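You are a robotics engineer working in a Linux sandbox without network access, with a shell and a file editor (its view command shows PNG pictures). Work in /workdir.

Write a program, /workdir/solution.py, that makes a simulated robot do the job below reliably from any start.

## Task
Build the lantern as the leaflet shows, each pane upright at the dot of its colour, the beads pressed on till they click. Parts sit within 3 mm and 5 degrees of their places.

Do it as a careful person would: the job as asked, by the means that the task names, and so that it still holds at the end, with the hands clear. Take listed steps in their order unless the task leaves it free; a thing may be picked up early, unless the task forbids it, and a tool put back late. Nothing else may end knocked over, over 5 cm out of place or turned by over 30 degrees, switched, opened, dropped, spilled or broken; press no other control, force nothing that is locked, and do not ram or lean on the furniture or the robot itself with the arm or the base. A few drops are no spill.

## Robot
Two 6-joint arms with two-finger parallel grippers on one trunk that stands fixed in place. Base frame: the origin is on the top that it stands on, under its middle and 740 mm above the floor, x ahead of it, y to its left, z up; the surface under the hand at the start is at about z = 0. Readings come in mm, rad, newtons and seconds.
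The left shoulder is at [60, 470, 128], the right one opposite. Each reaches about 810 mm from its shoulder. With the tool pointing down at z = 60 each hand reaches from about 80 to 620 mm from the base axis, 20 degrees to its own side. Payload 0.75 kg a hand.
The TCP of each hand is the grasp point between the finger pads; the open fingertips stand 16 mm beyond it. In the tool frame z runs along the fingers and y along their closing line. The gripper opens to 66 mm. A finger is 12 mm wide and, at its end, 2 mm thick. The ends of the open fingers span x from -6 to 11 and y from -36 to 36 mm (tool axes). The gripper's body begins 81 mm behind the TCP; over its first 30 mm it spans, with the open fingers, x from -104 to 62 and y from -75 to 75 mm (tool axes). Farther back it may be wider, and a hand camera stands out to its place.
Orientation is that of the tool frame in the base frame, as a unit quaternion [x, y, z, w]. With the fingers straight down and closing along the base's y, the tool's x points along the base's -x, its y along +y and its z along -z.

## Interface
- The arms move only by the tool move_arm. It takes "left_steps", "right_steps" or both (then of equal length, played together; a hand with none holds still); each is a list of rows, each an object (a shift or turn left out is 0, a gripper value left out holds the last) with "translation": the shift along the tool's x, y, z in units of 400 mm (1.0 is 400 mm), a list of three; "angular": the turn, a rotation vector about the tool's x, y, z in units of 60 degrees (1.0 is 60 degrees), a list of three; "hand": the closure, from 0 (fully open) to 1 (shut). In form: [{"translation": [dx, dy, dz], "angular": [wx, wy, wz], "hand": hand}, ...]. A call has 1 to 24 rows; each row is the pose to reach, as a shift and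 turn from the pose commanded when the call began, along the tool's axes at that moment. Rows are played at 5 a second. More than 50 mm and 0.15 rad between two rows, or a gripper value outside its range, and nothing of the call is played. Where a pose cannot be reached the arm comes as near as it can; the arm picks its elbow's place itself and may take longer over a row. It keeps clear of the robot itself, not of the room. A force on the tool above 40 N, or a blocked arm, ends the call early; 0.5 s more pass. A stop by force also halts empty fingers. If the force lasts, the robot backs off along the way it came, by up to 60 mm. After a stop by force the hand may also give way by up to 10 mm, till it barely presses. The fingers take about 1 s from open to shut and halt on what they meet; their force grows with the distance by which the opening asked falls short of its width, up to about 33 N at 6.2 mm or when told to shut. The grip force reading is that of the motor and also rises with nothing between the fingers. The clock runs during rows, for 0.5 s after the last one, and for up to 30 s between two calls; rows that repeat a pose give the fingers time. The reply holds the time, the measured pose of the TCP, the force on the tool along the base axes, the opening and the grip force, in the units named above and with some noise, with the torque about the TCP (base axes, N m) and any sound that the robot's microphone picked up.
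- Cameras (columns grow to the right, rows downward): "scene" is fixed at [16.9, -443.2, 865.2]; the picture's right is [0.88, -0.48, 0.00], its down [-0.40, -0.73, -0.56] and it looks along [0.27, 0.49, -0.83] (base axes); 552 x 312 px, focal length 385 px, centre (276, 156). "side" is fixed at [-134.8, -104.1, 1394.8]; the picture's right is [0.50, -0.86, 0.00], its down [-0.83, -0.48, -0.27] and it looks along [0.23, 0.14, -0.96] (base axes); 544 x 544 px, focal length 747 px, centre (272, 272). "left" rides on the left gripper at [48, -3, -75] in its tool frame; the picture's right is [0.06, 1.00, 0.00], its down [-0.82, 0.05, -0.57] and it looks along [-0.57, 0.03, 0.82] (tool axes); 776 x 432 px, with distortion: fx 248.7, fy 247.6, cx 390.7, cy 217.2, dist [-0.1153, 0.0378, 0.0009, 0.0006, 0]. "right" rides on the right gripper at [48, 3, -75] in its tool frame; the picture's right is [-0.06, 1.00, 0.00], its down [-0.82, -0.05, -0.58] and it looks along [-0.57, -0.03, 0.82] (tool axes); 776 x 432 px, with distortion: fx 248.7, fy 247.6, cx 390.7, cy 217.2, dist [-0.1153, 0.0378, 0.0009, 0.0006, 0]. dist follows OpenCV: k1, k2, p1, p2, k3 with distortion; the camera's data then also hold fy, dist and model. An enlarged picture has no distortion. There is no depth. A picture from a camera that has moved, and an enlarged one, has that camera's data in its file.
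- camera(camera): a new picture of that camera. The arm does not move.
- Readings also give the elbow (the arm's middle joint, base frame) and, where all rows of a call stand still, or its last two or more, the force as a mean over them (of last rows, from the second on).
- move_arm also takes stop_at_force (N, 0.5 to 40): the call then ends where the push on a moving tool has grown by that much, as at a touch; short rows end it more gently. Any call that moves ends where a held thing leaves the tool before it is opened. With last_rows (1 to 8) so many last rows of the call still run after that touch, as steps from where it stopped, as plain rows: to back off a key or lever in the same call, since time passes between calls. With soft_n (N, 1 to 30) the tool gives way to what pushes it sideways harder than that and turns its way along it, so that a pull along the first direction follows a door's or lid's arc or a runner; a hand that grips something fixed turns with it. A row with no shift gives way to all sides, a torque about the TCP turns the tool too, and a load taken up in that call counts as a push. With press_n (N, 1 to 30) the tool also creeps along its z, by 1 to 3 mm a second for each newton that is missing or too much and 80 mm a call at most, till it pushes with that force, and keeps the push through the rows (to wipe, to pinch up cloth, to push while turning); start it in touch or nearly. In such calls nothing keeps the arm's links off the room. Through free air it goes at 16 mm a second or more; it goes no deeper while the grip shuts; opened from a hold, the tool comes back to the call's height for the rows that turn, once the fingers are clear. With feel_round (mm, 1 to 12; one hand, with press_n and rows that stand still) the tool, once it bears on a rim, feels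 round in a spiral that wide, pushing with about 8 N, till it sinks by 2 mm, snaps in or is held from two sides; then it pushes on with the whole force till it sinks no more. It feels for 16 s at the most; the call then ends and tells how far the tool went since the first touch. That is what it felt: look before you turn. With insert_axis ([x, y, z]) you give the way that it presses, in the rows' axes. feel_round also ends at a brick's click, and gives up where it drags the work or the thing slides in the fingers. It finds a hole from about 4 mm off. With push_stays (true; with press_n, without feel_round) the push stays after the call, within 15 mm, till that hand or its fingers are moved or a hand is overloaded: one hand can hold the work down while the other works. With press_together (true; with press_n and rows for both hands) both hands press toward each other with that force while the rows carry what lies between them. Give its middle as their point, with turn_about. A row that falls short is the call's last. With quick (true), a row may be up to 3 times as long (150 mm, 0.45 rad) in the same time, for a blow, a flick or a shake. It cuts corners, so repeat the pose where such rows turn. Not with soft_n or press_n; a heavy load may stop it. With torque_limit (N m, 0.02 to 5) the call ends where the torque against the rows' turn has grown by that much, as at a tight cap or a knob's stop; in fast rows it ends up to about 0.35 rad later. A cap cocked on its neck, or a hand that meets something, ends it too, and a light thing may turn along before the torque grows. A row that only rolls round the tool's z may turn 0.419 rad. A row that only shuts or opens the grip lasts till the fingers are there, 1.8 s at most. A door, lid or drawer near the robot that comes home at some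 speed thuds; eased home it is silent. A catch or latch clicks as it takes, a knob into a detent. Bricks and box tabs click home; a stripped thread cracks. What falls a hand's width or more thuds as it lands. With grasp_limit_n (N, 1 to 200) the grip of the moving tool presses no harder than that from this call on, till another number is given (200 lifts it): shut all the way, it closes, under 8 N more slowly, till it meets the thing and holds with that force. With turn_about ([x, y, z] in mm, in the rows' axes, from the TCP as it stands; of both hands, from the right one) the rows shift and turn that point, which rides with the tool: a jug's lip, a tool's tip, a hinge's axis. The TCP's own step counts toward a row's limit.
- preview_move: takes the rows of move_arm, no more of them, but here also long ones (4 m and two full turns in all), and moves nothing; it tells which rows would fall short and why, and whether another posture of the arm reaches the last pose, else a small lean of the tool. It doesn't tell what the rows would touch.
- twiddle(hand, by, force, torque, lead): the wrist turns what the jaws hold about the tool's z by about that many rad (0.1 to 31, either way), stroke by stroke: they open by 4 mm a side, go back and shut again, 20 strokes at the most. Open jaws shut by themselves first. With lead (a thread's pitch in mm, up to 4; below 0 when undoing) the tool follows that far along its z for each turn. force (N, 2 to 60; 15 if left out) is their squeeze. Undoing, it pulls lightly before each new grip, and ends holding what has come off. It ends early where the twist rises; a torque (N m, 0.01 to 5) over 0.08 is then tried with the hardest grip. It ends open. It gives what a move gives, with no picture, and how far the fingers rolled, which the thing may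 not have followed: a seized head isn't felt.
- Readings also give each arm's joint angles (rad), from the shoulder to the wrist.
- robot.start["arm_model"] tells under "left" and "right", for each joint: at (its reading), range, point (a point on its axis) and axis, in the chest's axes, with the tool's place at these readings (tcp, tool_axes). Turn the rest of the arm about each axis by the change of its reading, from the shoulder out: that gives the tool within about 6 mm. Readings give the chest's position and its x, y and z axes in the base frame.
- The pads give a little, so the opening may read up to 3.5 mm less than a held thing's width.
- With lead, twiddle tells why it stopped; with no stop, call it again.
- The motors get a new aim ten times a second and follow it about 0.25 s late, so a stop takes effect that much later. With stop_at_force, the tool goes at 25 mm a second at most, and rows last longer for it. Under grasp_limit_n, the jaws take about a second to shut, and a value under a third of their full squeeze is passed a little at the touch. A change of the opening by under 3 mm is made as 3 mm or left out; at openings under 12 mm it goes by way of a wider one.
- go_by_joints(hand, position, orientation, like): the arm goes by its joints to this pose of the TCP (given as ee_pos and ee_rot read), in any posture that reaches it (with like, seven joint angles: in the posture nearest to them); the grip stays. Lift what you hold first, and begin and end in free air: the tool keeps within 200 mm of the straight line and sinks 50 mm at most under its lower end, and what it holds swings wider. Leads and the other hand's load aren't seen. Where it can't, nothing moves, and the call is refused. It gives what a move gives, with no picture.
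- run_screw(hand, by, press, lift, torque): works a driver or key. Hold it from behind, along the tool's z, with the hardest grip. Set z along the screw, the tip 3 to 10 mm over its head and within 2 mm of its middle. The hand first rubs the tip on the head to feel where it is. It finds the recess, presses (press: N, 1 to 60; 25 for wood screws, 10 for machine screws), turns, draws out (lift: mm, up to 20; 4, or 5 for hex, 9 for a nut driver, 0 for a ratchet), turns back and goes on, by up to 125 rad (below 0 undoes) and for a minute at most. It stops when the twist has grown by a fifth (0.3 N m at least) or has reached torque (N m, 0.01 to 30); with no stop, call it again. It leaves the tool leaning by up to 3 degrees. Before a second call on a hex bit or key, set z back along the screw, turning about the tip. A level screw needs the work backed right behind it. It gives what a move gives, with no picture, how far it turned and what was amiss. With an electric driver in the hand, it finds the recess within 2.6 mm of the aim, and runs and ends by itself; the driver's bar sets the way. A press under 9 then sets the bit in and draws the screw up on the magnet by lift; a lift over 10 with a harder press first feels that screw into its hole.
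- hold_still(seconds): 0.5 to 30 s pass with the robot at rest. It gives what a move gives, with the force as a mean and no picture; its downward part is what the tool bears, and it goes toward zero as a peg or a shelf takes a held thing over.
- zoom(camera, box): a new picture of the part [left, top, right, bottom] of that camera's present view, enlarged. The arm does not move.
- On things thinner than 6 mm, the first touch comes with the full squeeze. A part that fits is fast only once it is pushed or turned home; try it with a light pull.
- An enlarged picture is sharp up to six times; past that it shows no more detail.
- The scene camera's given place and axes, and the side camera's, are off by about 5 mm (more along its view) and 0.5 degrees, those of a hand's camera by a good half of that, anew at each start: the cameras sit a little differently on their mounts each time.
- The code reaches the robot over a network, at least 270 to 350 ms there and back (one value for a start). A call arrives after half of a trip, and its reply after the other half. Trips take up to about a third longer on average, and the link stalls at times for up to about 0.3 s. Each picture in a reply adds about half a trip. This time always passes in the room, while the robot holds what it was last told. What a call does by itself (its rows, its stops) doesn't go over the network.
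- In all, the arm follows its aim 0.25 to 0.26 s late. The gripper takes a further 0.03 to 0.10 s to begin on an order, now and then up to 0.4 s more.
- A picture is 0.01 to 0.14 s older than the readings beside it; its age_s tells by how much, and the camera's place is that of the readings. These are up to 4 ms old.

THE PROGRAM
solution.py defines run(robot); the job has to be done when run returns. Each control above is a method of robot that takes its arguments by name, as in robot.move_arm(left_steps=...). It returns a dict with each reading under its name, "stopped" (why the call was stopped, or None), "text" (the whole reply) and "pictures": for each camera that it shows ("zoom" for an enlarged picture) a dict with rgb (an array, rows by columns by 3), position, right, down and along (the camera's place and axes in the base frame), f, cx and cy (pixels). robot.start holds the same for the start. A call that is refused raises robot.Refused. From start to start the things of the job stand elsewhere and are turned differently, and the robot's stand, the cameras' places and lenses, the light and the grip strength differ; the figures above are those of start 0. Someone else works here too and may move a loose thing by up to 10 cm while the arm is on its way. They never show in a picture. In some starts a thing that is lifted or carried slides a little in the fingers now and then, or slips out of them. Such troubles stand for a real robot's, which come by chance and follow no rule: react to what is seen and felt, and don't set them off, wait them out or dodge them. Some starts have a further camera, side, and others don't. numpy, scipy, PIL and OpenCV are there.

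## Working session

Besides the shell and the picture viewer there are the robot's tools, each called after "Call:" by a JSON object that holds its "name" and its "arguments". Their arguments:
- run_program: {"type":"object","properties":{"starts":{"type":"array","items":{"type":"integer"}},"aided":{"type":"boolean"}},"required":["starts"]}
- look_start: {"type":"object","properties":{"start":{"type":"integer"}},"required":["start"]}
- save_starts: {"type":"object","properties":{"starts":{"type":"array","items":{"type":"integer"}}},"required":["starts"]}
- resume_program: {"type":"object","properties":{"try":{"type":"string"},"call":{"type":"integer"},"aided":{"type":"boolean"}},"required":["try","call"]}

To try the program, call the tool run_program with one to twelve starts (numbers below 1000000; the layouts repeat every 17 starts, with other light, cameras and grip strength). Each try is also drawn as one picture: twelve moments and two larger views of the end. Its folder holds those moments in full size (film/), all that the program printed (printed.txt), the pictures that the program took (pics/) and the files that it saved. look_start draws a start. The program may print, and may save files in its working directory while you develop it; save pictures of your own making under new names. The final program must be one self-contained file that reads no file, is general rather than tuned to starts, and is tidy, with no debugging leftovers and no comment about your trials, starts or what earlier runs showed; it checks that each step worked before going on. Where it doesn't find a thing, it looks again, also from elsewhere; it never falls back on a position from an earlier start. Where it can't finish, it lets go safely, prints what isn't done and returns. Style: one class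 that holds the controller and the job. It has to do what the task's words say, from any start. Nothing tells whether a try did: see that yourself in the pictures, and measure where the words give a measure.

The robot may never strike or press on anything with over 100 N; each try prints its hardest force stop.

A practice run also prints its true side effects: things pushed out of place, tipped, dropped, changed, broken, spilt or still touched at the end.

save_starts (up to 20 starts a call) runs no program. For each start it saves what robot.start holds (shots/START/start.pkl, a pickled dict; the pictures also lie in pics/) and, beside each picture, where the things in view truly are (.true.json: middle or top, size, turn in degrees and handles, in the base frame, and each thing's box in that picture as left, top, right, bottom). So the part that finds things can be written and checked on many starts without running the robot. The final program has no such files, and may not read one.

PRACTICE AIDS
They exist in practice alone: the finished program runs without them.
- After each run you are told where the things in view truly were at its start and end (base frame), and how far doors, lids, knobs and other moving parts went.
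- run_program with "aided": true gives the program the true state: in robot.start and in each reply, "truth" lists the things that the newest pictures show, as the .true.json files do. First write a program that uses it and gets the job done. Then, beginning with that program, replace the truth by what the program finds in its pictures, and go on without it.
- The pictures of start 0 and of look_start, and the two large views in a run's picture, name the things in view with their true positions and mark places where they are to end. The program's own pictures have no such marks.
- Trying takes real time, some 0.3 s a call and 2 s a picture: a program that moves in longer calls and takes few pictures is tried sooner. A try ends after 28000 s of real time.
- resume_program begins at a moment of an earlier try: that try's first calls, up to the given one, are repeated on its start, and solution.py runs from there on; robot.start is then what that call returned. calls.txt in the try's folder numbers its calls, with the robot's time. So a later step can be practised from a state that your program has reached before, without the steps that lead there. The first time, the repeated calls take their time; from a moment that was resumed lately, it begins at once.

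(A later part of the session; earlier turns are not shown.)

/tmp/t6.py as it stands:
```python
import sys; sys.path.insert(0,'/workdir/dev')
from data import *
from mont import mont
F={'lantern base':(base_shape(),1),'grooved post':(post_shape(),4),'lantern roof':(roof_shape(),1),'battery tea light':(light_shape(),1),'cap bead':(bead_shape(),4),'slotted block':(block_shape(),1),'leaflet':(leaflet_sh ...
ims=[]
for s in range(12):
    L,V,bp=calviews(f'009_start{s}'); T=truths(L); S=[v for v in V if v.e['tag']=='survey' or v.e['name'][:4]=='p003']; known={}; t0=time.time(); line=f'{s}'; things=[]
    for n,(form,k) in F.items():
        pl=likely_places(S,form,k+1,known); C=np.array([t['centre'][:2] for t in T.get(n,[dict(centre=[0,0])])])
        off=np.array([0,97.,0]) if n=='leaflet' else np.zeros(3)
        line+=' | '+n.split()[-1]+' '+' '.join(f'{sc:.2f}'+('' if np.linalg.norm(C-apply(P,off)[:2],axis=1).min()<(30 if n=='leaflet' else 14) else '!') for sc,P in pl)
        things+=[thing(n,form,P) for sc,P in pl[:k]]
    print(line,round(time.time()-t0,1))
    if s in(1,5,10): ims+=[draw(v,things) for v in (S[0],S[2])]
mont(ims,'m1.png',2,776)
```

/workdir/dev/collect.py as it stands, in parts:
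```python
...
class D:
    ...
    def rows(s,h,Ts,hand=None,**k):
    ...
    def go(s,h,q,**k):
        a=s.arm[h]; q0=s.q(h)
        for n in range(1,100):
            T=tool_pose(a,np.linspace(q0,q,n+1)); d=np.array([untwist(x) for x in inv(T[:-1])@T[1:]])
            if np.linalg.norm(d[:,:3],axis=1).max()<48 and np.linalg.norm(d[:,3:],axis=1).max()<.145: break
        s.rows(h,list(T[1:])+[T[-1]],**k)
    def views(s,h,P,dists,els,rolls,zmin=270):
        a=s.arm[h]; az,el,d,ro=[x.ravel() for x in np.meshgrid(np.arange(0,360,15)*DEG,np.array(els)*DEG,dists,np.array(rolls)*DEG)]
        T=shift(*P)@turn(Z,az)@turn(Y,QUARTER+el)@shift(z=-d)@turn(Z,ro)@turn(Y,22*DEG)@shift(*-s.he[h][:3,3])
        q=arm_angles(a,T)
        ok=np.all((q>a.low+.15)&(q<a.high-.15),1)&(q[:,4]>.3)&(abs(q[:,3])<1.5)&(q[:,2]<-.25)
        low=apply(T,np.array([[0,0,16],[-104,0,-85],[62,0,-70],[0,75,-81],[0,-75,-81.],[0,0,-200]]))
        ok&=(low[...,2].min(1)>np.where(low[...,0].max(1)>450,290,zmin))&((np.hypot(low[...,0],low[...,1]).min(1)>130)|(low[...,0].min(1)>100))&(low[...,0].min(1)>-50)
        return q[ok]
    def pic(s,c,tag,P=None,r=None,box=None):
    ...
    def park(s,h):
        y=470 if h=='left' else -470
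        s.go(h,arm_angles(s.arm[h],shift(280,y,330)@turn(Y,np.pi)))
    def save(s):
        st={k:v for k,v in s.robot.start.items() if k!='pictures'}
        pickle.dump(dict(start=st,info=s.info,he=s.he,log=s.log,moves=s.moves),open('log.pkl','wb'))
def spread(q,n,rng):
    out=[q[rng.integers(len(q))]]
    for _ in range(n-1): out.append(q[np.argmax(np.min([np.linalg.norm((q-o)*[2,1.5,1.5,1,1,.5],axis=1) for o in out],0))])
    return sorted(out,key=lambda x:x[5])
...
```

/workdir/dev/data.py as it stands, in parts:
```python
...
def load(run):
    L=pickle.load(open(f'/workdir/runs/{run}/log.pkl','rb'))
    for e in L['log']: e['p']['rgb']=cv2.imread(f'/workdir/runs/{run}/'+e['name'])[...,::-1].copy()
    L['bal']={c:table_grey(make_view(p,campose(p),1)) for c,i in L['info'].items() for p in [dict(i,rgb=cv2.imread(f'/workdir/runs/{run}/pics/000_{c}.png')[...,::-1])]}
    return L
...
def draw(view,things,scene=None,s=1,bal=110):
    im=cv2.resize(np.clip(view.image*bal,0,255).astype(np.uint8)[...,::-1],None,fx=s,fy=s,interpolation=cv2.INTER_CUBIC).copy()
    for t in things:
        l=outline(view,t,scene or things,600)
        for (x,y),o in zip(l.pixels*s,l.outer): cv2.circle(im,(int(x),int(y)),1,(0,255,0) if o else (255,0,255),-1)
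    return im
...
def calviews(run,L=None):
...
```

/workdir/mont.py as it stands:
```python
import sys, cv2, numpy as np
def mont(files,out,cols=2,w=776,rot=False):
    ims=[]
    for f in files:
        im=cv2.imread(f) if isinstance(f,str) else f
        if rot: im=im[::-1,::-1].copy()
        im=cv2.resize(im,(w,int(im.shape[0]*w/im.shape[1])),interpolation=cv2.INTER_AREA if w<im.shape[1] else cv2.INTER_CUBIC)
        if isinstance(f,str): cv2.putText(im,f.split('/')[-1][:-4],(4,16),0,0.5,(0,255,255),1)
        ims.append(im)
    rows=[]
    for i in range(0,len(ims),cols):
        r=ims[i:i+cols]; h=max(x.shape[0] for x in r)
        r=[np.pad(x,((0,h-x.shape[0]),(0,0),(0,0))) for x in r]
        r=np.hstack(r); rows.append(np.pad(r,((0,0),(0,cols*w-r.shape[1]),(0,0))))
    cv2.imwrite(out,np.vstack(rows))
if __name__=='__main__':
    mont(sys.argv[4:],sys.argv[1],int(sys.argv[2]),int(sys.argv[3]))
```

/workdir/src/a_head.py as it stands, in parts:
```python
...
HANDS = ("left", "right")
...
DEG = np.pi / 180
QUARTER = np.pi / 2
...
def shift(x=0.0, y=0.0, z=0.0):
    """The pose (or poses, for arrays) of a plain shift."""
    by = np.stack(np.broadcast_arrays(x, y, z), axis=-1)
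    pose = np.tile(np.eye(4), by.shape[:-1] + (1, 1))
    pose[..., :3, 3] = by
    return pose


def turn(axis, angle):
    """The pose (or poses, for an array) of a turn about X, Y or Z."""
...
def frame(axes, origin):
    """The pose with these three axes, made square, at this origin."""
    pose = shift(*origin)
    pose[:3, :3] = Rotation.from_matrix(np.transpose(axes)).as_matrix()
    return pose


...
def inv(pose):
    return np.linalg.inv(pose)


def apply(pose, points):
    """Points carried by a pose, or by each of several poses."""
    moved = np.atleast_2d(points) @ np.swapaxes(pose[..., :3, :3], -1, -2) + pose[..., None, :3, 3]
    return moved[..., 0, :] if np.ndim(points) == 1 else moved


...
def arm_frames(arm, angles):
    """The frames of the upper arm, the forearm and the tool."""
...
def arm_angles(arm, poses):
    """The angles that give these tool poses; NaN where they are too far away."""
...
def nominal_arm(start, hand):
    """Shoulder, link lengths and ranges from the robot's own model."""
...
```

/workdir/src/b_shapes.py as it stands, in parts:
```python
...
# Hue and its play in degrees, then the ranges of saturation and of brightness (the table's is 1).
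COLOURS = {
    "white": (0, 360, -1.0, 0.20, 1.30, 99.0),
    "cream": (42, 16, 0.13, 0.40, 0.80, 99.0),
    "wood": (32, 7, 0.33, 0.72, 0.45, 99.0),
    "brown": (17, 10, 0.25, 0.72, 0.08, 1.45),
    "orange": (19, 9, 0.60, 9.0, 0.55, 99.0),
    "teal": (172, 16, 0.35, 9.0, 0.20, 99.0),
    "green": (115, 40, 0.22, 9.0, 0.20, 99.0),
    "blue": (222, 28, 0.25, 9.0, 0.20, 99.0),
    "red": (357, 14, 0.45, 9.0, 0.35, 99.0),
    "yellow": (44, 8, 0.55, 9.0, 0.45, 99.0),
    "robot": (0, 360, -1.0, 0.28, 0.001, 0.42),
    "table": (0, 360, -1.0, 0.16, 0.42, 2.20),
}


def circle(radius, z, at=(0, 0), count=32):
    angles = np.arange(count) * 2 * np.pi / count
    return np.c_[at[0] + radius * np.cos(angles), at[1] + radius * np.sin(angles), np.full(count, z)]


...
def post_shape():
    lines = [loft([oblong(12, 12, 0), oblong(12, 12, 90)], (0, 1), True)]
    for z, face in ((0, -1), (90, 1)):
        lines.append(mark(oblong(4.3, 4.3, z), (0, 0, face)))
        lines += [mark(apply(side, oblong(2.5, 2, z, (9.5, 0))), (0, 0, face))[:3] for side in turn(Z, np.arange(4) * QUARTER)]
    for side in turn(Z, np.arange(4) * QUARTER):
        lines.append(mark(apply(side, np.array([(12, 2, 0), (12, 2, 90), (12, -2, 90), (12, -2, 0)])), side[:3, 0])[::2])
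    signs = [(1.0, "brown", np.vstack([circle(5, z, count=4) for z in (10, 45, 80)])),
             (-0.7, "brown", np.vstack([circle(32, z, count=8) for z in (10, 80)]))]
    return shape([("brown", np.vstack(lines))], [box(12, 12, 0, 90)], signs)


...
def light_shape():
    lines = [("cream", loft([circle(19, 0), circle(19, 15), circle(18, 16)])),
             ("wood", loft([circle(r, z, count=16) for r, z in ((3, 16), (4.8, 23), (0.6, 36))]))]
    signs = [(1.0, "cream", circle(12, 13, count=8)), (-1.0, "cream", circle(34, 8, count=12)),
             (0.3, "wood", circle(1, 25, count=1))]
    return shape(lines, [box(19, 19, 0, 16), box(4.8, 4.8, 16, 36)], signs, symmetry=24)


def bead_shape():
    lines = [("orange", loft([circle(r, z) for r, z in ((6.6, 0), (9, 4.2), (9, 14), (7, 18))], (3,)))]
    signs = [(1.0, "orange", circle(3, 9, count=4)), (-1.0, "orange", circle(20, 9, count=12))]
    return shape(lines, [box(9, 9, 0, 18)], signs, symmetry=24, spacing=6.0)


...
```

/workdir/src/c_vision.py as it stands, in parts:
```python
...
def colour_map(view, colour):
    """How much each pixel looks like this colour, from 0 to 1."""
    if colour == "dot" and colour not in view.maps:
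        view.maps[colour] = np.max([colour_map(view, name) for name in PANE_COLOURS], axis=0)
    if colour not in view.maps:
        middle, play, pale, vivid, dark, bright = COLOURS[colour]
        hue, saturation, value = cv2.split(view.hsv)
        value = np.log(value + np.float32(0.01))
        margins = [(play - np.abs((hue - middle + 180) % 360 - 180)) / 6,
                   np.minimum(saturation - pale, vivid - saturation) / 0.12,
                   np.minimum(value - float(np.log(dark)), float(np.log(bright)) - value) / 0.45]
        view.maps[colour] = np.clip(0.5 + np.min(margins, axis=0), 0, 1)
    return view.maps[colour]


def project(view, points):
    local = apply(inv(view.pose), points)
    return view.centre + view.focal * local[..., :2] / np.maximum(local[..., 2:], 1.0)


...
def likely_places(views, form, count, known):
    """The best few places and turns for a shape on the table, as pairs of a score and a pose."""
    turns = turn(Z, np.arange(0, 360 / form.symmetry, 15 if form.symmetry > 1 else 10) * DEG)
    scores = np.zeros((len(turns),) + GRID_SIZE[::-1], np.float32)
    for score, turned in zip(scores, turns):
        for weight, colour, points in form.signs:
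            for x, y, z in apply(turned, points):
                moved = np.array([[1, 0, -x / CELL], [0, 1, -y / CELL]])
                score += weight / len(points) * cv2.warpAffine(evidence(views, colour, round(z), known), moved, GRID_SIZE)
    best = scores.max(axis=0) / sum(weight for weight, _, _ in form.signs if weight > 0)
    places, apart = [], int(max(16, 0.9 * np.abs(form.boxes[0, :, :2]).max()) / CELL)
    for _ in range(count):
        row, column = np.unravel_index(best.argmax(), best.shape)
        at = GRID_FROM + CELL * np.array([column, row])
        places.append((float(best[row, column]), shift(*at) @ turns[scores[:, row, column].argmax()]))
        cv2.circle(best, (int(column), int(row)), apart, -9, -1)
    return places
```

View /workdir/start0/pics/000_scene.png

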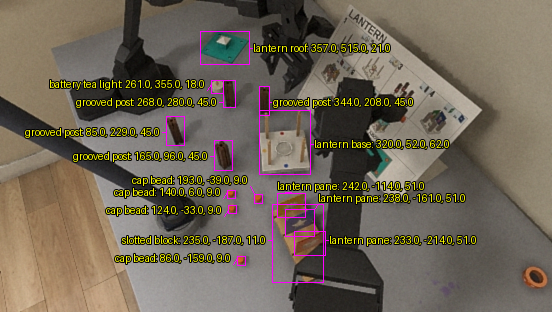

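View /workdir/start0/pics/000_side.png

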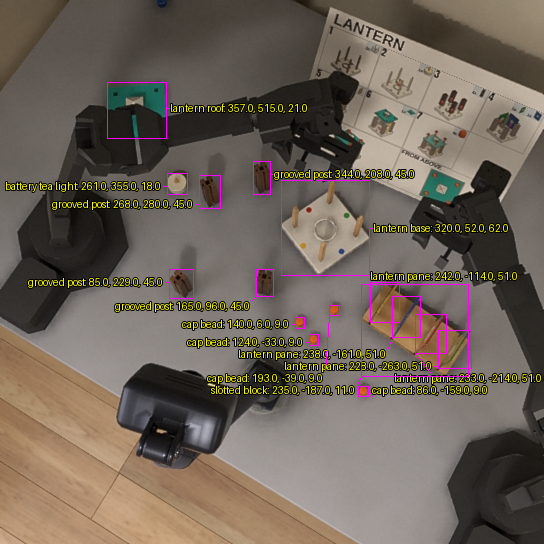

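```bash
cd /workdir; head -c 5000 truth_all.txt; ls runs/009_start0 runs/009_start0/pics | head -80; cat /tmp/t7.py | head -40
```

```text
--- 0
   battery tea light [261.0, 355.0, 18.0] [38.0, 38.0, 36.0] 102.0 0 {}
   cap bead [86.0, -159.0, 9.0] [18.0, 18.0, 18.0] -105.0 0 {}
   cap bead [124.0, -33.0, 9.0] [18.0, 18.0, 18.0] -102.0 0 {}
   cap bead [140.0, 6.0, 9.0] [18.0, 18.0, 18.0] -158.0 0 {}
   cap bead [193.0, -39.0, 9.0] [18.0, 18.0, 18.0] -4.0 0 {}
   grooved post [85.0, 229.0, 45.0] [24.0, 24.0, 90.0] 174.0 0 {}
   grooved post [165.0, 96.0, 45.0] [24.0, 24.0, 90.0] -75.0 0 {}
   grooved post [268.0, 280.0, 45.0] [24.0, 24.0, 90.0] 59.0 0 {}
   grooved post [344.0, 208.0, 45.0] [24.0, 24.0, 90.0] -125.0 0 {}
   lantern base [320.0, 52.0, 62.0] [124.0, 124.0, 124.0] 156.0 0 {}
   lantern pane [228.0, -263.0, 51.0] [69.0, 3.0, 89.0] -5.0 2 {}
   lantern pane [233.0, -214.0, 51.0] [69.0, 3.0, 89.0] -5.0 2 {}
   lantern pane [238.0, -161.0, 51.0] [69.0, 3.0, 89.0] -5.0 2 {}
   lantern pane [242.0, -114.0, 51.0] [69.0, 3.0, 89.0] -5.0 2 {}
   lantern roof [357.0, 515.0, 21.0] [118.0, 118.0, 42.0] 36.0 0 {}
   slotted block [235.0, -187.0, 11.0] [184.0, 80.0, 22.0] -95.0 0 {}
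--- 1
   battery tea light [104.0, 27.0, 18.0] [38.0, 38.0, 36.0] 174.0 0 {}
   cap bead [54.0, -143.0, 9.0] [18.0, 18.0, 18.0] 136.0 0 {}
   cap bead [129.0, -117.0, 9.0] [18.0, 18.0, 18.0] -74.0 0 {}
   cap bead [161.0, -252.0, 9.0] [18.0, 18.0, 18.0] 68.0 0 {}
   cap bead [266.0, -127.0, 9.0] [18.0, 18.0, 18.0] 50.0 0 {}
   grooved post [99.0, 82.0, 45.0] [24.0, 24.0, 90.0] 111.0 0 {}
   grooved post [157.0, -27.0, 45.0] [24.0, 24.0, 90.0] 104.0 0 {}
   grooved post [225.0, 111.0, 45.0] [24.0, 24.0, 90.0] -28.0 0 {}
   grooved post [331.0, 222.0, 45.0] [24.0, 24.0, 90.0] 179.0 0 {}
   lantern base [370.0, -48.0, 62.0] [124.0, 124.0, 124.0] 165.0 0 {}
   lantern pane [328.0, -333.0, 51.0] [69.0, 3.0, 89.0] -23.0 2 {}
   lantern pane [347.0, -287.0, 51.0] [69.0, 3.0, 89.0] -23.0 2 {}
   lantern pane [368.0, -238.0, 51.0] [69.0, 3.0, 89.0] -23.0 2 {}
   lantern pane [386.0, -194.0, 51.0] [69.0, 3.0, 89.0] -23.0 2 {}
   lantern roof [535.0, 275.0, 21.0] [118.0, 118.0, 42.0] 175.0 0 {}
   slotted block [358.0, -262.0, 11.0] [184.0, 80.0, 22.0] -113.0 0 {}
--- 2
   battery tea light [455.0, 366.0, 18.0] [38.0, 38.0, 36.0] 64.0 0 {}
   cap bead [86.0, 43.0, 9.0] [18.0, 18.0, 18.0] -101.0 0 {}
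   cap bead [232.0, -54.0, 9.0] [18.0, 18.0, 18.0] -145.0 0 {}
   cap bead [284.0, 32.0, 9.0] [18.0, 18.0, 18.0] 15.0 0 {}
   cap bead [288.0, -113.0, 9.0] [18.0, 18.0, 18.0] 63.0 0 {}
   grooved post [241.0, 28.0, 45.0] [24.0, 24.0, 90.0] 179.0 0 {}
   grooved post [258.0, 88.0, 45.0] [24.0, 24.0, 90.0] 135.0 0 {}
   grooved post [495.0, 485.0, 45.0] [24.0, 24.0, 90.0] 166.0 0 {}
   grooved post [504.0, 421.0, 45.0] [24.0, 24.0, 90.0] 97.0 0 {}
   lantern base [346.0, 185.0, 62.0] [124.0, 124.0, 124.0] -177.0 0 {}
   lantern pane [369.0, -193.0, 51.0] [69.0, 3.0, 89.0] -6.0 2 {}
   lantern pane [374.0, -144.0, 51.0] [69.0, 3.0, 89.0] -6.0 2 {}
   lantern pane [380.0, -91.0, 51.0] [69.0, 3.0, 89.0] -6.0 2 {}
   lantern pane [385.0, -44.0, 51.0] [69.0, 3.0, 89.0] -6.0 2 {}
   lantern roof [323.0, 397.0, 21.0] [118.0, 118.0, 42.0] -68.0 0 {}
   slotted block [377.0, -117.0, 11.0] [184.0, 80.0, 22.0] -96.0 0 {}
--- 3
   battery tea light [464.0, -26.0, 18.0] [38.0, 38.0, 36.0] 8.0 0 {}
   cap bead [154.0, -111.0, 9.0] [18.0, 18.0, 18.0] 81.0 0 {}
   cap bead [154.0, -73.0, 9.0] [18.0, 18.0, 18.0] 61.0 0 {}
   cap bead [227.0, -90.0, 9.0] [18.0, 18.0, 18.0] 134.0 0 {}
   cap bead [300.0, -65.0, 9.0] [18.0, 18.0, 18.0] -166.0 0 {}
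   grooved post [229.0, 210.0, 45.0] [24.0, 24.0, 90.0] 80.0 0 {}
   grooved post [300.0, 112.0, 45.0] [24.0, 24.0, 90.0] 71.0 0 {}
   grooved post [354.0, 102.0, 45.0] [24.0, 24.0, 90.0] 95.0 0 {}
   grooved post [390.0, 9.0, 45.0] [24.0, 24.0, 90.0] 165.0 0 {}
   lantern base [187.0, 47.0, 62.0] [124.0, 124.0, 124.0] -23.0 0 {}
   lantern pane [284.0, -186.0, 51.0] [69.0, 3.0, 89.0] 23.0 2 {}
   lantern pane [303.0, -229.0, 51.0] [69.0, 3.0, 89.0] 23.0 2 {}
   lantern pane [323.0, -278.0, 51.0] [69.0, 3.0, 89.0] 23.0 2 {}
   lantern pane [343.0, -324.0, 51.0] [69.0, 3.0, 89.0] 23.0 2 {}
   lantern roof [308.0, 387.0, 21.0] [118.0, 118.0, 42.0] 109.0 0 {}
   slotted block [313.0, -254.0, 11.0] [184.0, 80.0, 22.0] -67.0 0 {}
--- 4
   battery tea light [295.0, 130.0, 18.0] [38.0, 38.0, 36.0] -118.0 0 {}
   cap bead [79.0, -206.0, 9.0] [18.0, 18.0, 18.0] 66.0 0 {}
   cap bead [240.0, -268.0, 9.0] [18.0, 18.0, 18.0] 23.0 0 {}
   cap bead [242.0, -194.0, 9.0] [18.0, 18.0, 18.0] -98.0 0 {}
   cap bead [327.0, -76.0, 9.0] [18.0, 18.0, 18.0] -143.0 0 {}
   grooved post [180.0, -42.0, 45.0] [24.0, 24.0, 90.0] -25.0 0 {}
   grooved post [206.0, 15.0, 45.0] [24.0, 24.0, 90.0] 59.0 0 {}
   grooved post [248.0, -95.0, 45.0] [24.0, 24.0, 90.0] -111.0 0 {}
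   grooved post [324.0, -34.0, 45.0] [24.0, 24.0, 90.0] 83.0 0 {}
   lantern base [95.0, 269.0, 62.0] [124.0, 124.0, 124.0] 61.0 0 {}
   lantern pane [342.0, -285.0, 51.0] [69.0, 3.0, 89.0] -15.0 2 {}
   lantern pane [35runs/009_start0:
cal.pkl
calls.txt
film
film.png
log.pkl
p001_scene_wide.png
p002_scene_full.png
p003_scene_mid.png
p004_scene_base.png
p005_left_cal.png
p006_left_cal.png
p007_left_cal.png
p008_left_cal.png
p009_left_cal.png
p010_left_cal.png
p011_left_cal.png
p012_left_survey.png
p013_left_survey.png
p014_left_post.png
p015_left_roof.png
p016_left_light.png
p017_right_cal.png
p018_right_cal.png
p019_right_cal.png
p020_right_cal.png
p021_right_cal.png
p022_right_cal.png
p023_right_cal.png
p024_right_survey.png
p025_right_survey.png
p026_right_bead.png
p027_right_block.png
pics
printed.txt
solution.py

runs/009_start0/pics:
000_left.json
000_left.png
000_right.json
000_right.png
000_scene.json
000_scene.png
000_side.json
000_side.png
006_scene.json
006_scene.png
007_zoom.json
007_zoom.png
008_zoom.json
008_zoom.png
009_zoom.json
009_zoom.png
012_zoom.json
012_zoom.png
014_zoom.json
014_zoom.png
017_zoom.json
017_zoom.png
019_zoom.json
019_zoom.png
022_zoom.json
022_zoom.png
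025_zoom.json
025_zoom.png
027_zoom.json
027_zoom.png
030_left.json
030_left.png
032_left.json
032_left.png
035_zoom.json
035_zoom.png
038_zoom.json
038_zoom.png
040_zoom.json
040_zoom.png
046_zoom.json
046_zoom.png
import sys; sys.path.insert(0,'/workdir/dev')
from data import *
F={'lantern base':base_shape(),'grooved post':post_shape(),'lantern roof':roof_shape(),'battery tea light':light_shape(),'cap bead':bead_shape(),'slotted block':block_shape()}
stats={}; dots=set(); shares={}
for s in range(12):
    L,V,bp=calviews(f'009_start{s}'); T=truths(L); sc=[]
    b0=T['lantern base'][0]; W=bp@inv(shift(*b0['centre'][:2])@turn(Z,b0['yaw']*DEG)); W=shift(*(bp[:2,3]-b0['centre'][:2]))
    for n,f in F.items():
        for t in T[n]: sc.append(thing(n,f,W@shift(*t['centre'][:2])@turn(Z,t['yaw']*DEG)))
    blk=T['slotted block'][0]; ax=turn(Z,blk['yaw']*DEG)[:2,0]
    P=sorted(T['lantern pane'],key=lambda t:-np.dot(t['centre'][:2],ax))
    for t,c in zip(P,('green','red','blue','yellow')): sc.append(thing(c,pane_shape(c),W@shift(*t['centre'][:2],6)@turn(Z,t['yaw']*DEG)))
    if s<3: print([((np.array(t['centre'][:2])-blk['centre'][:2])@turn(Z,blk['yaw']*DEG)[:2,:2]).round() for t in P])
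    H=[v for v in V if v.e['cam'] in HANDS]
    for t in sc:
        play=np.array([4,4,0,0,0,.03]) if t.kind in F else np.array([4,4,0,.03,.03,.03])
        seek(H,t,play,sc); refine(H,[(t,play)],sc)
    for v in V:
        if v.e['cam']=='scene':
            seek([v],v,np.array([5,5,5,.01,.01,.01]),sc,sc[0]); refine([v],[(v,np.array([5,5,5,.01,.01,.01]))]+[(t,np.zeros(6)) for t in sc],sc)
        for t in sc:
            l=outline(v,t,sc)
            if l.outer.sum()<10 or v.focal/np.linalg.norm(t.local[:3,3]-v.pose[:3,3])<.9: continue
            off,me=edge_candidates(l,2); ok=l.outer&(me[:,0]>.2)
            px=l.pixels+(off[:,:1]-3)*l.normals; hsv=sample(v.hsv,px[None])[0] if 0 else v.hsv[px[:,1].astype(int).clip(0,v.hsv.shape[0]-1),px[:,0].astype(int).clip(0,v.hsv.shape[1]-1)]
            for c in np.unique(l.colours):
                m=ok&(l.colours==c)
                if c=='dot':
                    for k in range(4):
                        p=project(v,apply(t.local,circle(DOT_OUT,DECK,count=4)[k]))
                        if inside(v,p) and v.hsv[int(p[1]),int(p[0]),2]>.35: stats.setdefault(f'dot{k}',[]).append(v.hsv[int(p[1]),int(p[0])][None])
                else: stats.setdefault(c+' '+t.kind.split()[-1],[]).append(hsv[m&~((hsv[:,2]<.35)&(hsv[:,1]<.25))])
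        px=project(v,np.array(list(itertools.product(range(60,450,20),range(-400,400,20),[0])))); px=px[inside(v,px)].astype(int); h=v.hsv[px[:,1],px[:,0]]
        stats.setdefault('table '+('scene' if v.e['cam']=='scene' else 'hand'),[]).append(h[(h[:,1]<.2)&(h[:,2]>.3)])
        if v.e['tag']=='survey': stats.setdefault('finger',[]).append(v.hsv[370:400:5,20:120:5].reshape(-1,3))
for k,v in sorted(stats.items()):
    v=np.vstack(v); h=v[:,0]; h=np.where(h>300,h-360,h); q=[3,15,50,85,97]
    print(f'{k:14s}',len(v),'H',np.percentile(h,q).round(),'S',np.percentile(v[:,1],q),'V',np.percentile(v[:,2],q))
```

```bash
cd /workdir; python3 - <<'E'
import re
p='src/b_shapes.py'; s=open(p).read()
a=s.index('COLOURS = {'); b=s.index('}\n',a)+2
s=s[:a]+'''COLOURS = {
    "white": (0, 360, -1.0, 0.24, 1.05, 99.0),
    "cream": (44, 14, 0.09, 0.33, 0.45, 99.0),
    "wood": (33, 6, 0.30, 0.68, 0.36, 99.0),
    "brown": (22, 9, 0.22, 0.66, 0.12, 1.00),
    "orange": (19, 9, 0.56, 9.0, 0.45, 99.0),
    "teal": (172, 16, 0.35, 9.0, 0.20, 99.0),
    "green": (118, 38, 0.20, 9.0, 0.20, 99.0),
    "blue": (222, 28, 0.22, 9.0, 0.20, 99.0),
    "red": (3, 17, 0.40, 9.0, 0.35, 99.0),
    "yellow": (42, 9, 0.56, 9.0, 0.40, 99.0),
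    "robot": (0, 360, -1.0, 0.30, 0.001, 0.32),
    "table": (0, 360, -1.0, 0.15, 0.30, 2.20),
}
'''+s[b:]
s=s.replace('''(-0.7, "brown", np.vstack([circle(32, z, count=8) for z in (10, 80)]))]''','''(-0.7, "brown", np.vstack([circle(32, z, count=8) for z in (10, 80)])), (0.3, "table", circle(36, 0, count=8))]''')
s=s.replace('''(-1.0, "cream", circle(34, 8, count=12)),
             (0.3, "wood", circle(1, 25, count=1))]''','''(-1.0, "cream", circle(34, 8, count=12)),
             (0.3, "wood", circle(1, 25, count=1)), (0.5, "table", circle(36, 0, count=8))]''')
s=s.replace('''(-1.0, "orange", circle(20, 9, count=12))]''','''(-1.0, "orange", circle(20, 9, count=12)),
             (0.4, "table", circle(22, 0, count=8))]''')
open(p,'w').write(s)
p='src/c_vision.py'; s=open(p).read()
s=s.replace('int(max(16, 0.9','int(max(28, 0.9')
open(p,'w').write(s)
E
python3 /tmp/t6.py; grep -h leaflet -A0 truth_all.txt | head -20; python3 - <<'E'
import json,glob
for s in range(17):
    o=set()
    for f in glob.glob(f'/workdir/shots/{s}/pics/*.true.json'):
        d=json.load(open(f)); d=d if isinstance(d,list) else d.get('things',d)
        for t in d:
            if t['name'] not in('lantern base','grooved post','lantern roof','battery tea light','cap bead','slotted block','lantern pane'): o.add((t['name'],tuple(t['centre']),t['yaw']))
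    print(s,o)
E
```

```text
0 | base 0.26 0.26! | post 0.78 0.75 0.75 0.72 0.55! | roof 0.52 0.33! | light 0.52! 0.50! | bead 0.66 0.66 0.64 0.56 0.47! | block 0.49 0.36! | leaflet 0.47 0.46! 0.9
1 | base 0.44 0.33! | post 0.81 0.80 0.80 0.78 0.57! | roof 0.84 0.37! | light 0.54 0.45! | bead 0.77 0.68 0.62 0.60 0.50! | block 0.47 0.34! | leaflet 0.41! 0.40 0.8
2 | base 0.42 0.30! | post 0.79 0.75 0.67 0.60 0.42! | roof 0.77 0.37! | light 0.57 0.51! | bead 0.87 0.86 0.84 0.80 0.54! | block 0.46 0.30! | leaflet 0.50 0.39! 0.9
3 | base 0.28! 0.26! | post 0.80 0.79 0.71 0.67 0.42! | roof 0.75 0.34! | light 0.76 0.50! | bead 0.84 0.81 0.78 0.77 0.48! | block 0.44 0.30! | leaflet 0.44! 0.38! 0.9
4 | base 0.31! 0.31 | post 0.82 0.79 0.76 0.75 0.47! | roof 0.77 0.35! | light 0.78 0.52! | bead 0.85 0.83 0.82 0.63 0.53! | block 0.45 0.25! | leaflet 0.51! 0.45! 0.9
5 | base 0.39 0.29! | post 0.79 0.74 0.74 0.71 0.47! | roof 0.58 0.31! | light 0.58 0.49! | bead 0.86 0.86 0.78 0.77 0.57! | block 0.49 0.30! | leaflet 0.60! 0.47! 0.9
6 | base 0.50 0.28! | post 0.73 0.73 0.71 0.69 0.50! | roof 0.57 0.29! | light 0.51 0.49! | bead 0.84 0.76 0.76 0.69 0.54! | block 0.48 0.36! | leaflet 0.60 0.40 0.8
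7 | base 0.43 0.30! | post 0.82 0.80 0.76 0.60 0.45! | roof 0.82 0.34! | light 0.74 0.47! | bead 0.83 0.81 0.81 0.72 0.50! | block 0.47 0.32! | leaflet 0.53 0.46! 0.8
8 | base 0.43 0.31! | post 0.79 0.78 0.59 0.48 0.46! | roof 0.72 0.35! | light 0.76 0.49! | bead 0.77 0.70 0.70 0.64 0.53! | block 0.47 0.32! | leaflet 0.63 0.42! 0.8
9 | base 0.34! 0.27! | post 0.83 0.81 0.77 0.75 0.53! | roof 0.88 0.35! | light 0.61 0.51! | bead 0.77 0.65 0.61 0.51 0.50! | block 0.45 0.33! | leaflet 0.56 0.42! 0.8
10 | base 0.35 0.30! | post 0.79 0.77 0.71 0.68! 0.49! | roof 0.90 0.37! | light 0.80 0.50! | bead 0.91 0.90 0.79 0.66 0.31! | block 0.50 0.29! | leaflet 0.37! 0.26! 0.9
11 | base 0.41 0.28! | post 0.81 0.79 0.74 0.64 0.43! | roof 0.70 0.33! | light 0.63 0.47! | bead 0.91 0.84 0.76 0.68 0.50! | block 0.47 0.35! | leaflet 0.45 0.38! 0.8
0 set()
1 set()
2 set()
3 set()
4 set()
5 set()
6 set()
7 set()
8 set()
9 set()
10 set()
11 set()
12 set()
13 set()
14 set()
15 set()
16 set()
```

```bash
cd /workdir; cat > /tmp/t8.py <<'E'
import sys; sys.path.insert(0,'/workdir/dev')
from data import *
from mont import mont
ims=[]
for s in (0,3,4,9):
    L,V,bp=calviews(f'009_start{s}'); S=[v for v in V if v.e['tag']=='survey' or v.e['name'][:4]=='p002']
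    for v in (S[0],S[2]):
        im=cv2.GaussianBlur(v.image,(0,0),1); w=(im[...,0]-im[...,2])/(im.max(2)+.05)
        ims+=[draw(v,[]),cv2.applyColorMap(np.clip(128+w*800,0,255).astype(np.uint8),cv2.COLORMAP_JET)]
mont(ims,'m1.png',4,480)
E
python3 /tmp/t8.py
```

```text
(no output)
```

View /workdir/m1.png

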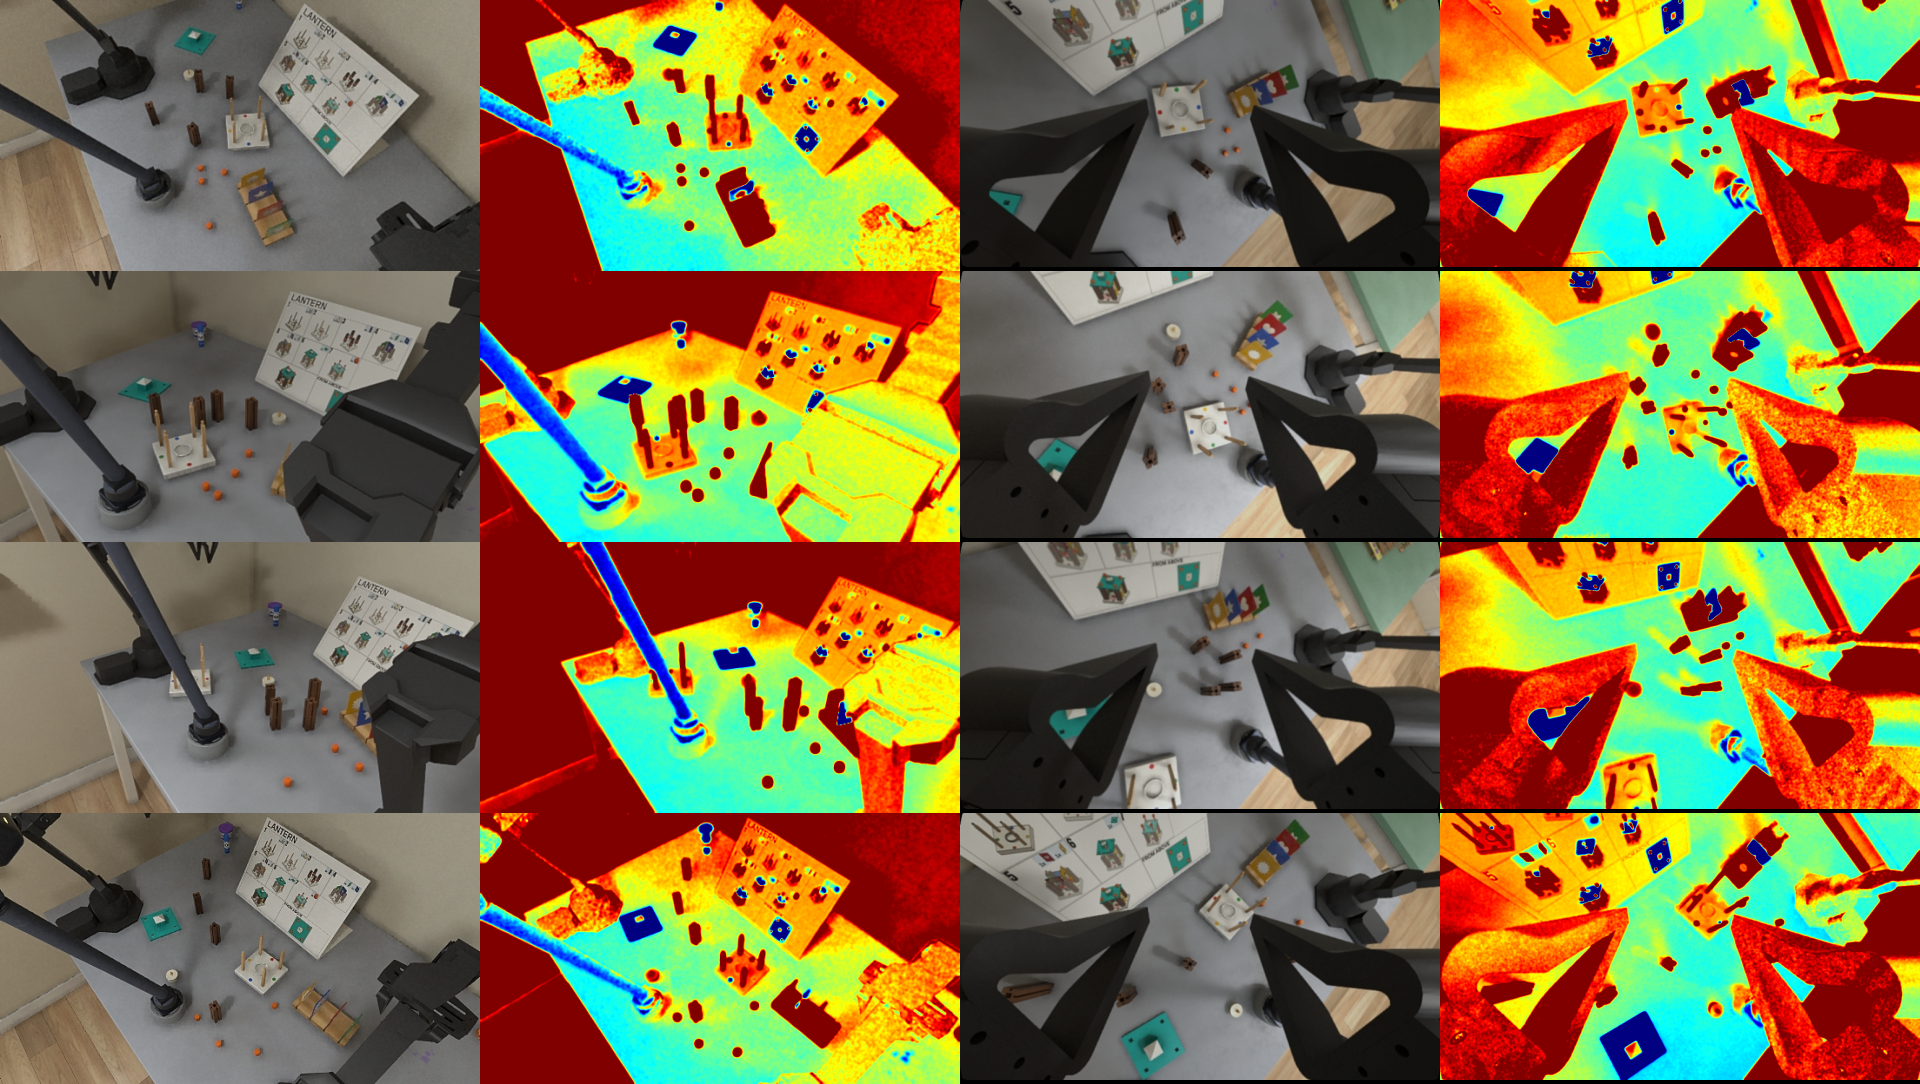

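```bash
cd /workdir; python3 - <<'E'
p='src/b_shapes.py'; s=open(p).read()
s=s.replace('"white": (0, 360, -1.0, 0.24, 1.05, 99.0)','"white": (45, 32, 0.045, 0.24, 0.95, 99.0)').replace('(0, 360, -1.0, 0.30, 0.001','(0, 360, 1e-6, 0.32, 0.001').replace('(0, 360, -1.0, 0.15,','(0, 360, 1e-6, 0.14,').replace('"cream": (44, 14, 0.09, 0.33,','"cream": (44, 12, 0.10, 0.29,')
s=s.replace("middle, play","middle, play")
open(p,'w').write(s)
p='src/c_vision.py'; s=open(p).read()
a=s.index('        middle, play, pale'); b=s.index('        view.maps[colour] = np.clip')
s=s[:a]+'''        middle, play = COLOURS[colour][:2]
        pale, vivid, dark, bright = np.log(np.float32(COLOURS[colour][2:]))
        hue, saturation, value = view.hsv[..., 0], *np.log(np.moveaxis(view.hsv[..., 1:], 2, 0) + np.float32(0.003))
        margins = [(play - np.abs((hue - middle + 180) % 360 - 180)) / 6,
                   np.minimum(saturation - pale, vivid - saturation) / 0.35,
                   np.minimum(value - dark, bright - value) / 0.45]
'''+s[b:]
open(p,'w').write(s)
E
python3 /tmp/t6.py
```

```text
0 | base 0.35 0.27! | post 0.79 0.78 0.75 0.74 0.54! | roof 0.54 0.34! | light 0.55! 0.54! | bead 0.67 0.65 0.65 0.56 0.43! | block 0.50 0.36! | leaflet 0.50! 0.46 1.0
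1 | base 0.54 0.31! | post 0.81 0.80 0.80 0.78 0.56! | roof 0.84 0.37! | light 0.50 0.47! | bead 0.76 0.68 0.61 0.57 0.48! | block 0.48 0.35! | leaflet 0.39! 0.37! 0.9
2 | base 0.48 0.30! | post 0.80 0.77 0.67 0.59 0.44! | roof 0.78 0.37! | light 0.59 0.51! | bead 0.86 0.85 0.84 0.80 0.53! | block 0.46 0.31! | leaflet 0.56 0.42! 0.9
3 | base 0.36 0.30! | post 0.80 0.79 0.71 0.66 0.41! | roof 0.76 0.34! | light 0.75 0.50! | bead 0.84 0.83 0.79 0.77 0.49! | block 0.45 0.30! | leaflet 0.45! 0.41! 0.9
4 | base 0.43 0.27! | post 0.83 0.79 0.76 0.74 0.47! | roof 0.78 0.35! | light 0.79 0.50! | bead 0.84 0.83 0.80 0.63 0.51! | block 0.46 0.27! | leaflet 0.51 0.48! 0.8
5 | base 0.50 0.29! | post 0.79 0.74 0.73 0.70 0.46! | roof 0.59 0.31! | light 0.59 0.52! | bead 0.87 0.86 0.81 0.76 0.56! | block 0.49 0.32! | leaflet 0.63! 0.45! 0.9
6 | base 0.59 0.31! | post 0.75 0.72 0.70 0.70 0.49! | roof 0.61 0.30! | light 0.53 0.50! | bead 0.86 0.79 0.77 0.72 0.53! | block 0.48 0.37! | leaflet 0.65 0.39! 0.9
7 | base 0.54 0.31! | post 0.82 0.80 0.77 0.59 0.47! | roof 0.83 0.34! | light 0.75 0.53! | bead 0.83 0.82 0.80 0.72 0.46! | block 0.48 0.35! | leaflet 0.59 0.48! 0.9
8 | base 0.54 0.32! | post 0.79 0.77 0.58 0.47 0.46! | roof 0.73 0.35! | light 0.76 0.49! | bead 0.78 0.71 0.70 0.64 0.52! | block 0.48 0.33! | leaflet 0.59 0.42! 0.8
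9 | base 0.37 0.27! | post 0.84 0.81 0.77 0.76 0.54! | roof 0.88 0.35! | light 0.64 0.55! | bead 0.77 0.66 0.61 0.53 0.49! | block 0.47 0.34! | leaflet 0.59 0.43! 0.9
10 | base 0.41 0.31! | post 0.77 0.76 0.70 0.67! 0.50! | roof 0.90 0.37! | light 0.80 0.54! | bead 0.91 0.90 0.79 0.67 0.31! | block 0.50 0.30! | leaflet 0.39! 0.29! 0.8
11 | base 0.48 0.30! | post 0.79 0.78 0.72 0.62 0.43! | roof 0.72 0.34! | light 0.67 0.49! | bead 0.89 0.84 0.77 0.68 0.47! | block 0.48 0.36! | leaflet 0.38! 0.34! 0.9
```

```bash
cd /workdir; cat > src/e_body.py <<'E'
from d_calib import *
#<<<

# ---------------------------------------------------------------- the robot's own body

# From x to x, the thickness, and from z to z, in the tool's frame.
FINGER = ((-6, 8, 5, 4, 16), (-10, 13, 9, -12, 4), (-16, 19, 15, -34, -12), (-26, 28, 24, -81, -34))
GRIPPER = np.array([box(28, 75, -112, -81), box(35, 40, -200, -112),
                    box(38, 24, -135, -85, (-66, 0)), box(18, 16, -100, -62, (46, 0))])
UPPER_ARM = np.array([[(-30, -45, -30), (330, 45, 70)]], float)
FOREARM = np.array([[(-25, -40, -28), (325, 40, 28)]], float)


def gripper_boxes(gap):
    fingers = [box((x1 - x0) / 2, thick / 2, z0, z1, ((x0 + x1) / 2, side * (gap + thick) / 2))
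               for x0, x1, thick, z0, z1 in FINGER for side in (-1, 1)]
    return np.vstack([fingers, GRIPPER])


def arm_solids(arm, angles, gap):
    """The links of an arm as pairs of a pose and boxes."""
    return list(zip(arm_frames(arm, angles), (UPPER_ARM, FOREARM, gripper_boxes(gap))))
E
cat >> dev/data.py <<'E'
from e_body import *
def wire(im,view,pose,boxes,col=(0,255,255),s=1):
    for lo,hi in boxes:
        C=np.array(list(itertools.product(*zip(lo,hi))))
        for i in range(8):
            for b in(1,2,4):
                if not i&b:
                    P=apply(pose,np.linspace(C[i],C[i|b],12)); P=P[apply(inv(view.pose),P)[:,2]>8]
                    if len(P)>1: cv2.polylines(im,[np.clip(project(view,P)*s,-5e3,5e3).astype(np.int32)],False,col,1,cv2.LINE_AA)
    return im
E
cat > solution.py <<'E'
import sys; sys.path.insert(0,'/workdir/dev')
from collect import *
def run(robot):
    d=D(robot); rng=np.random.default_rng(0)
    for h in HANDS: d.go(h,d.q(h)+[0,.3,0,0,0,0]); d.park(h)
    tr=d.pic('scene','wide'); get=lambda n:[t for t in tr if t['name']==n]
    H,W=d.info['scene']['shape'][:2]
    B=get('lantern base')[0]['centre'][:2]
    for h in HANDS:
        sg=1 if h=='left' else -1
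        r=robot.go_by_joints(hand=h,position=[280,sg*470,340],orientation=[0,1,0,0]); d.r=r; print(r['text'][:400]); d.cmd[h]=shift(280,sg*470,340)@turn(Y,np.pi); d.moves.append('sync')
        for q in spread(d.views(h,B+[45],[300,360,430],[40,55,70,82],[-70,-35,0,35,70],280),8,rng):
            d.go(h,q); t=d.pic(h,'cal',B+[45],140)
        for P,els in(([0,0,60],[25,35]),([-60,0,250],[0,10])):
            q=d.views(h,P,[350,420],els,[0],200)
            if len(q): d.go(h,q[np.argmin(abs(q[:,5])+abs(q[:,3]))]); d.pic(h,'mast',box=[0,0,776,432])
        d.park(h)
    d.go('left',arm_angles(d.arm['left'],shift(330,230,330)@turn(Z,-QUARTER)@turn(Y,QUARTER+25*DEG)@turn(Z,np.pi)))
    for roll,gap in((0,0),(90,0),(90,.64),(180,.64),(-90,1)):
        T=shift(330,-130,230)@turn(Y,np.pi)@turn(Z,roll*DEG)
        d.go('right',arm_angles(d.arm['right'],T),hand=gap); d.rows('right',[d.cmd['right']]*4,hand=gap)
        d.pic('left','grip',[330,-130,320],150); d.pic('left','tip',[330,-130,250],60); d.pic('right','own',box=[0,0,776,432])
    d.save()
E
python3 - <<'E'
import sys,pickle; sys.path.insert(0,'/workdir/dev')
from collect import *
st=pickle.load(open('/workdir/shots/0/start.pkl','rb')); a=nominal_arm(st,'left')
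for r in (0,np.pi): print(arm_angles(a,shift(330,230,330)@turn(Z,-QUARTER)@turn(Y,QUARTER+25*DEG)@turn(Z,r)), (shift(330,230,330)@turn(Z,-QUARTER)@turn(Y,QUARTER+25*DEG)@turn(Z,r)).round(2))
a=nominal_arm(st,'right')
for roll in (0,90,180,-90): print(arm_angles(a,shift(330,-130,230)@turn(Y,np.pi)@turn(Z,roll*DEG)))
E
```

```text
[-0.21502016  1.64654923 -1.7091193  -1.13742426  1.34957241  1.53663159] [[ -0.     1.     0.   330.  ]
 [  0.42   0.    -0.91 230.  ]
 [ -0.91   0.    -0.42 330.  ]
 [  0.     0.     0.     1.  ]]
[-0.21502016  1.64654923 -1.7091193  -1.13742426  1.34957241 -1.60496107] [[  0.    -1.     0.   330.  ]
 [ -0.42  -0.    -0.91 230.  ]
 [  0.91   0.    -0.42 330.  ]
 [  0.     0.     0.     1.  ]]
[ 8.99500139e-01  1.11207349e+00 -1.02089439e+00 -4.81459026e-17
  1.66197543e+00  8.99500139e-01]
[ 8.99500139e-01  1.11207349e+00 -1.02089439e+00 -5.80463319e-17
  1.66197543e+00  2.47029647e+00]
[ 8.99500139e-01  1.11207349e+00 -1.02089439e+00 -1.44437708e-16
  1.66197543e+00 -2.24209251e+00]
[ 8.99500139e-01  1.11207349e+00 -1.02089439e+00 -1.34537278e-16
  1.66197543e+00 -6.71296188e-01]
```

```bash
cd /workdir; sed -i 's/turn(Y,QUARTER+25\*DEG)@turn(Z,np.pi)/turn(Y,QUARTER+25*DEG)/' solution.py
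```

```text
(no output)
```

Call:
{"name": "run_program", "arguments": {"starts": [3], "aided": true}}

```text
start 3: the program ran to its end; ended at 130 s after 77 calls; force stops 0; side effects: none; picture: runs/011_start3/film.png
truly, at the start (base frame, mm): lantern base middle [187.0, 47.0, 62.0], turned -23.0 degrees; battery tea light middle [464.0, -26.0, 18.0], turned 8.0 degrees; grooved post middle [354.0, 102.0, 45.0], turned 95.0 degrees; grooved post middle [390.0, 9.0, 45.0], turned 165.0 degrees; grooved post middle [229.0, 210.0, 45.0], turned 80.0 degrees; grooved post middle [300.0, 112.0, 45.0], turned 71.0 degrees; lantern pane middle [303.0, -229.0, 51.0], turned 23.0 degrees; lantern pane middle [343.0, -324.0, 51.0], turned 23.0 degrees; lantern pane middle [284.0, -186.0, 51.0], turned 23.0 degrees; lantern pane middle [323.0, -278.0, 51.0], turned 23.0 degrees; lantern roof middle [308.0, 387.0, 21.0], turned 109.0 degrees; cap bead middle [154.0, -111.0, 9.0], turned 81.0 degrees; cap bead middle [154.0, -73.0, 9.0], turned 61.0 degrees; cap bead middle [300.0, -65.0, 9.0], turned -166.0 degrees; cap bead middle [227.0, -90.0, 9.0], turned 134.0 degrees; slotted block middle [313.0, -254.0, 11.0], turned -67.0 degrees
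truly, at the end (base frame, mm): lantern base middle [187.0, 47.0, 62.0], turned -23.0 degrees; battery tea light middle [464.0, -26.0, 18.0], turned 8.0 degrees; grooved post middle [354.0, 102.0, 45.0], turned 95.0 degrees; grooved post middle [390.0, 9.0, 45.0], turned 165.0 degrees; grooved post middle [229.0, 210.0, 45.0], turned 80.0 degrees; grooved post middle [300.0, 112.0, 45.0], turned 71.0 degrees; lantern pane middle [303.0, -229.0, 51.0], turned 23.0 degrees; lantern pane middle [343.0, -324.0, 51.0], turned 23.0 degrees; lantern pane middle [284.0, -186.0, 51.0], turned 23.0 degrees; lantern pane middle [323.0, -278.0, 51.0], turned 23.0 degrees; lantern roof middle [308.0, 387.0, 21.0], turned 109.0 degrees; cap bead middle [154.0, -111.0, 9.0], turned 81.0 degrees; cap bead middle [154.0, -73.0, 9.0], turned 61.0 degrees; cap bead middle [300.0, -65.0, 9.0], turned -166.0 degrees; cap bead middle [227.0, -90.0, 9.0], turned 134.0 degrees; slotted block middle [313.0, -254.0, 11.0], turned -67.0 degrees
time: 10.5
left_ee_pos: [279.3, 470.8, 334.9]
left_ee_rot: [0.0, 1.0, -0.003, -0.006]
left_wrist_force: [-5.1, 2.5, -6.3]
left_torque: [-0.09, -0.1, -0.14]
left_finger_gap: 66.0
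left_gripper_force: 0.0
left_joint angles: [-0.009, -0.389, 0.0, 1.597, 0.005, 1.946, -0.007]
left_elbow: [1.0, 470.0, 427.8]
right_ee_pos: [279.6, -470.4, 326.2]
right_ee_rot: [0.0, 1.0, 0.005, -0.006]
right_wrist_force: 
time: 49.8
left_ee_pos: [278.3, 468.8, 325.4]
left_ee_rot: [0.005, 1.0, 0.0, -0.008]
left_wrist_force: [-4.7, -0.8, -6.7]
left_torque: [-0.07, -0.11, -0.16]
left_finger_gap: 66.0
left_gripper_force: 0.2
left_joint angles: [0.005, -0.4, 0.0, 1.639, 0.0, 1.92, -0.007]
left_elbow: [-2.3, 470.1, 428.0]
right_ee_pos: [278.8, -470.8, 334.5]
right_ee_rot: [0.001, 1.0, 0.001, -0.008]
right_wrist_force: [-
```

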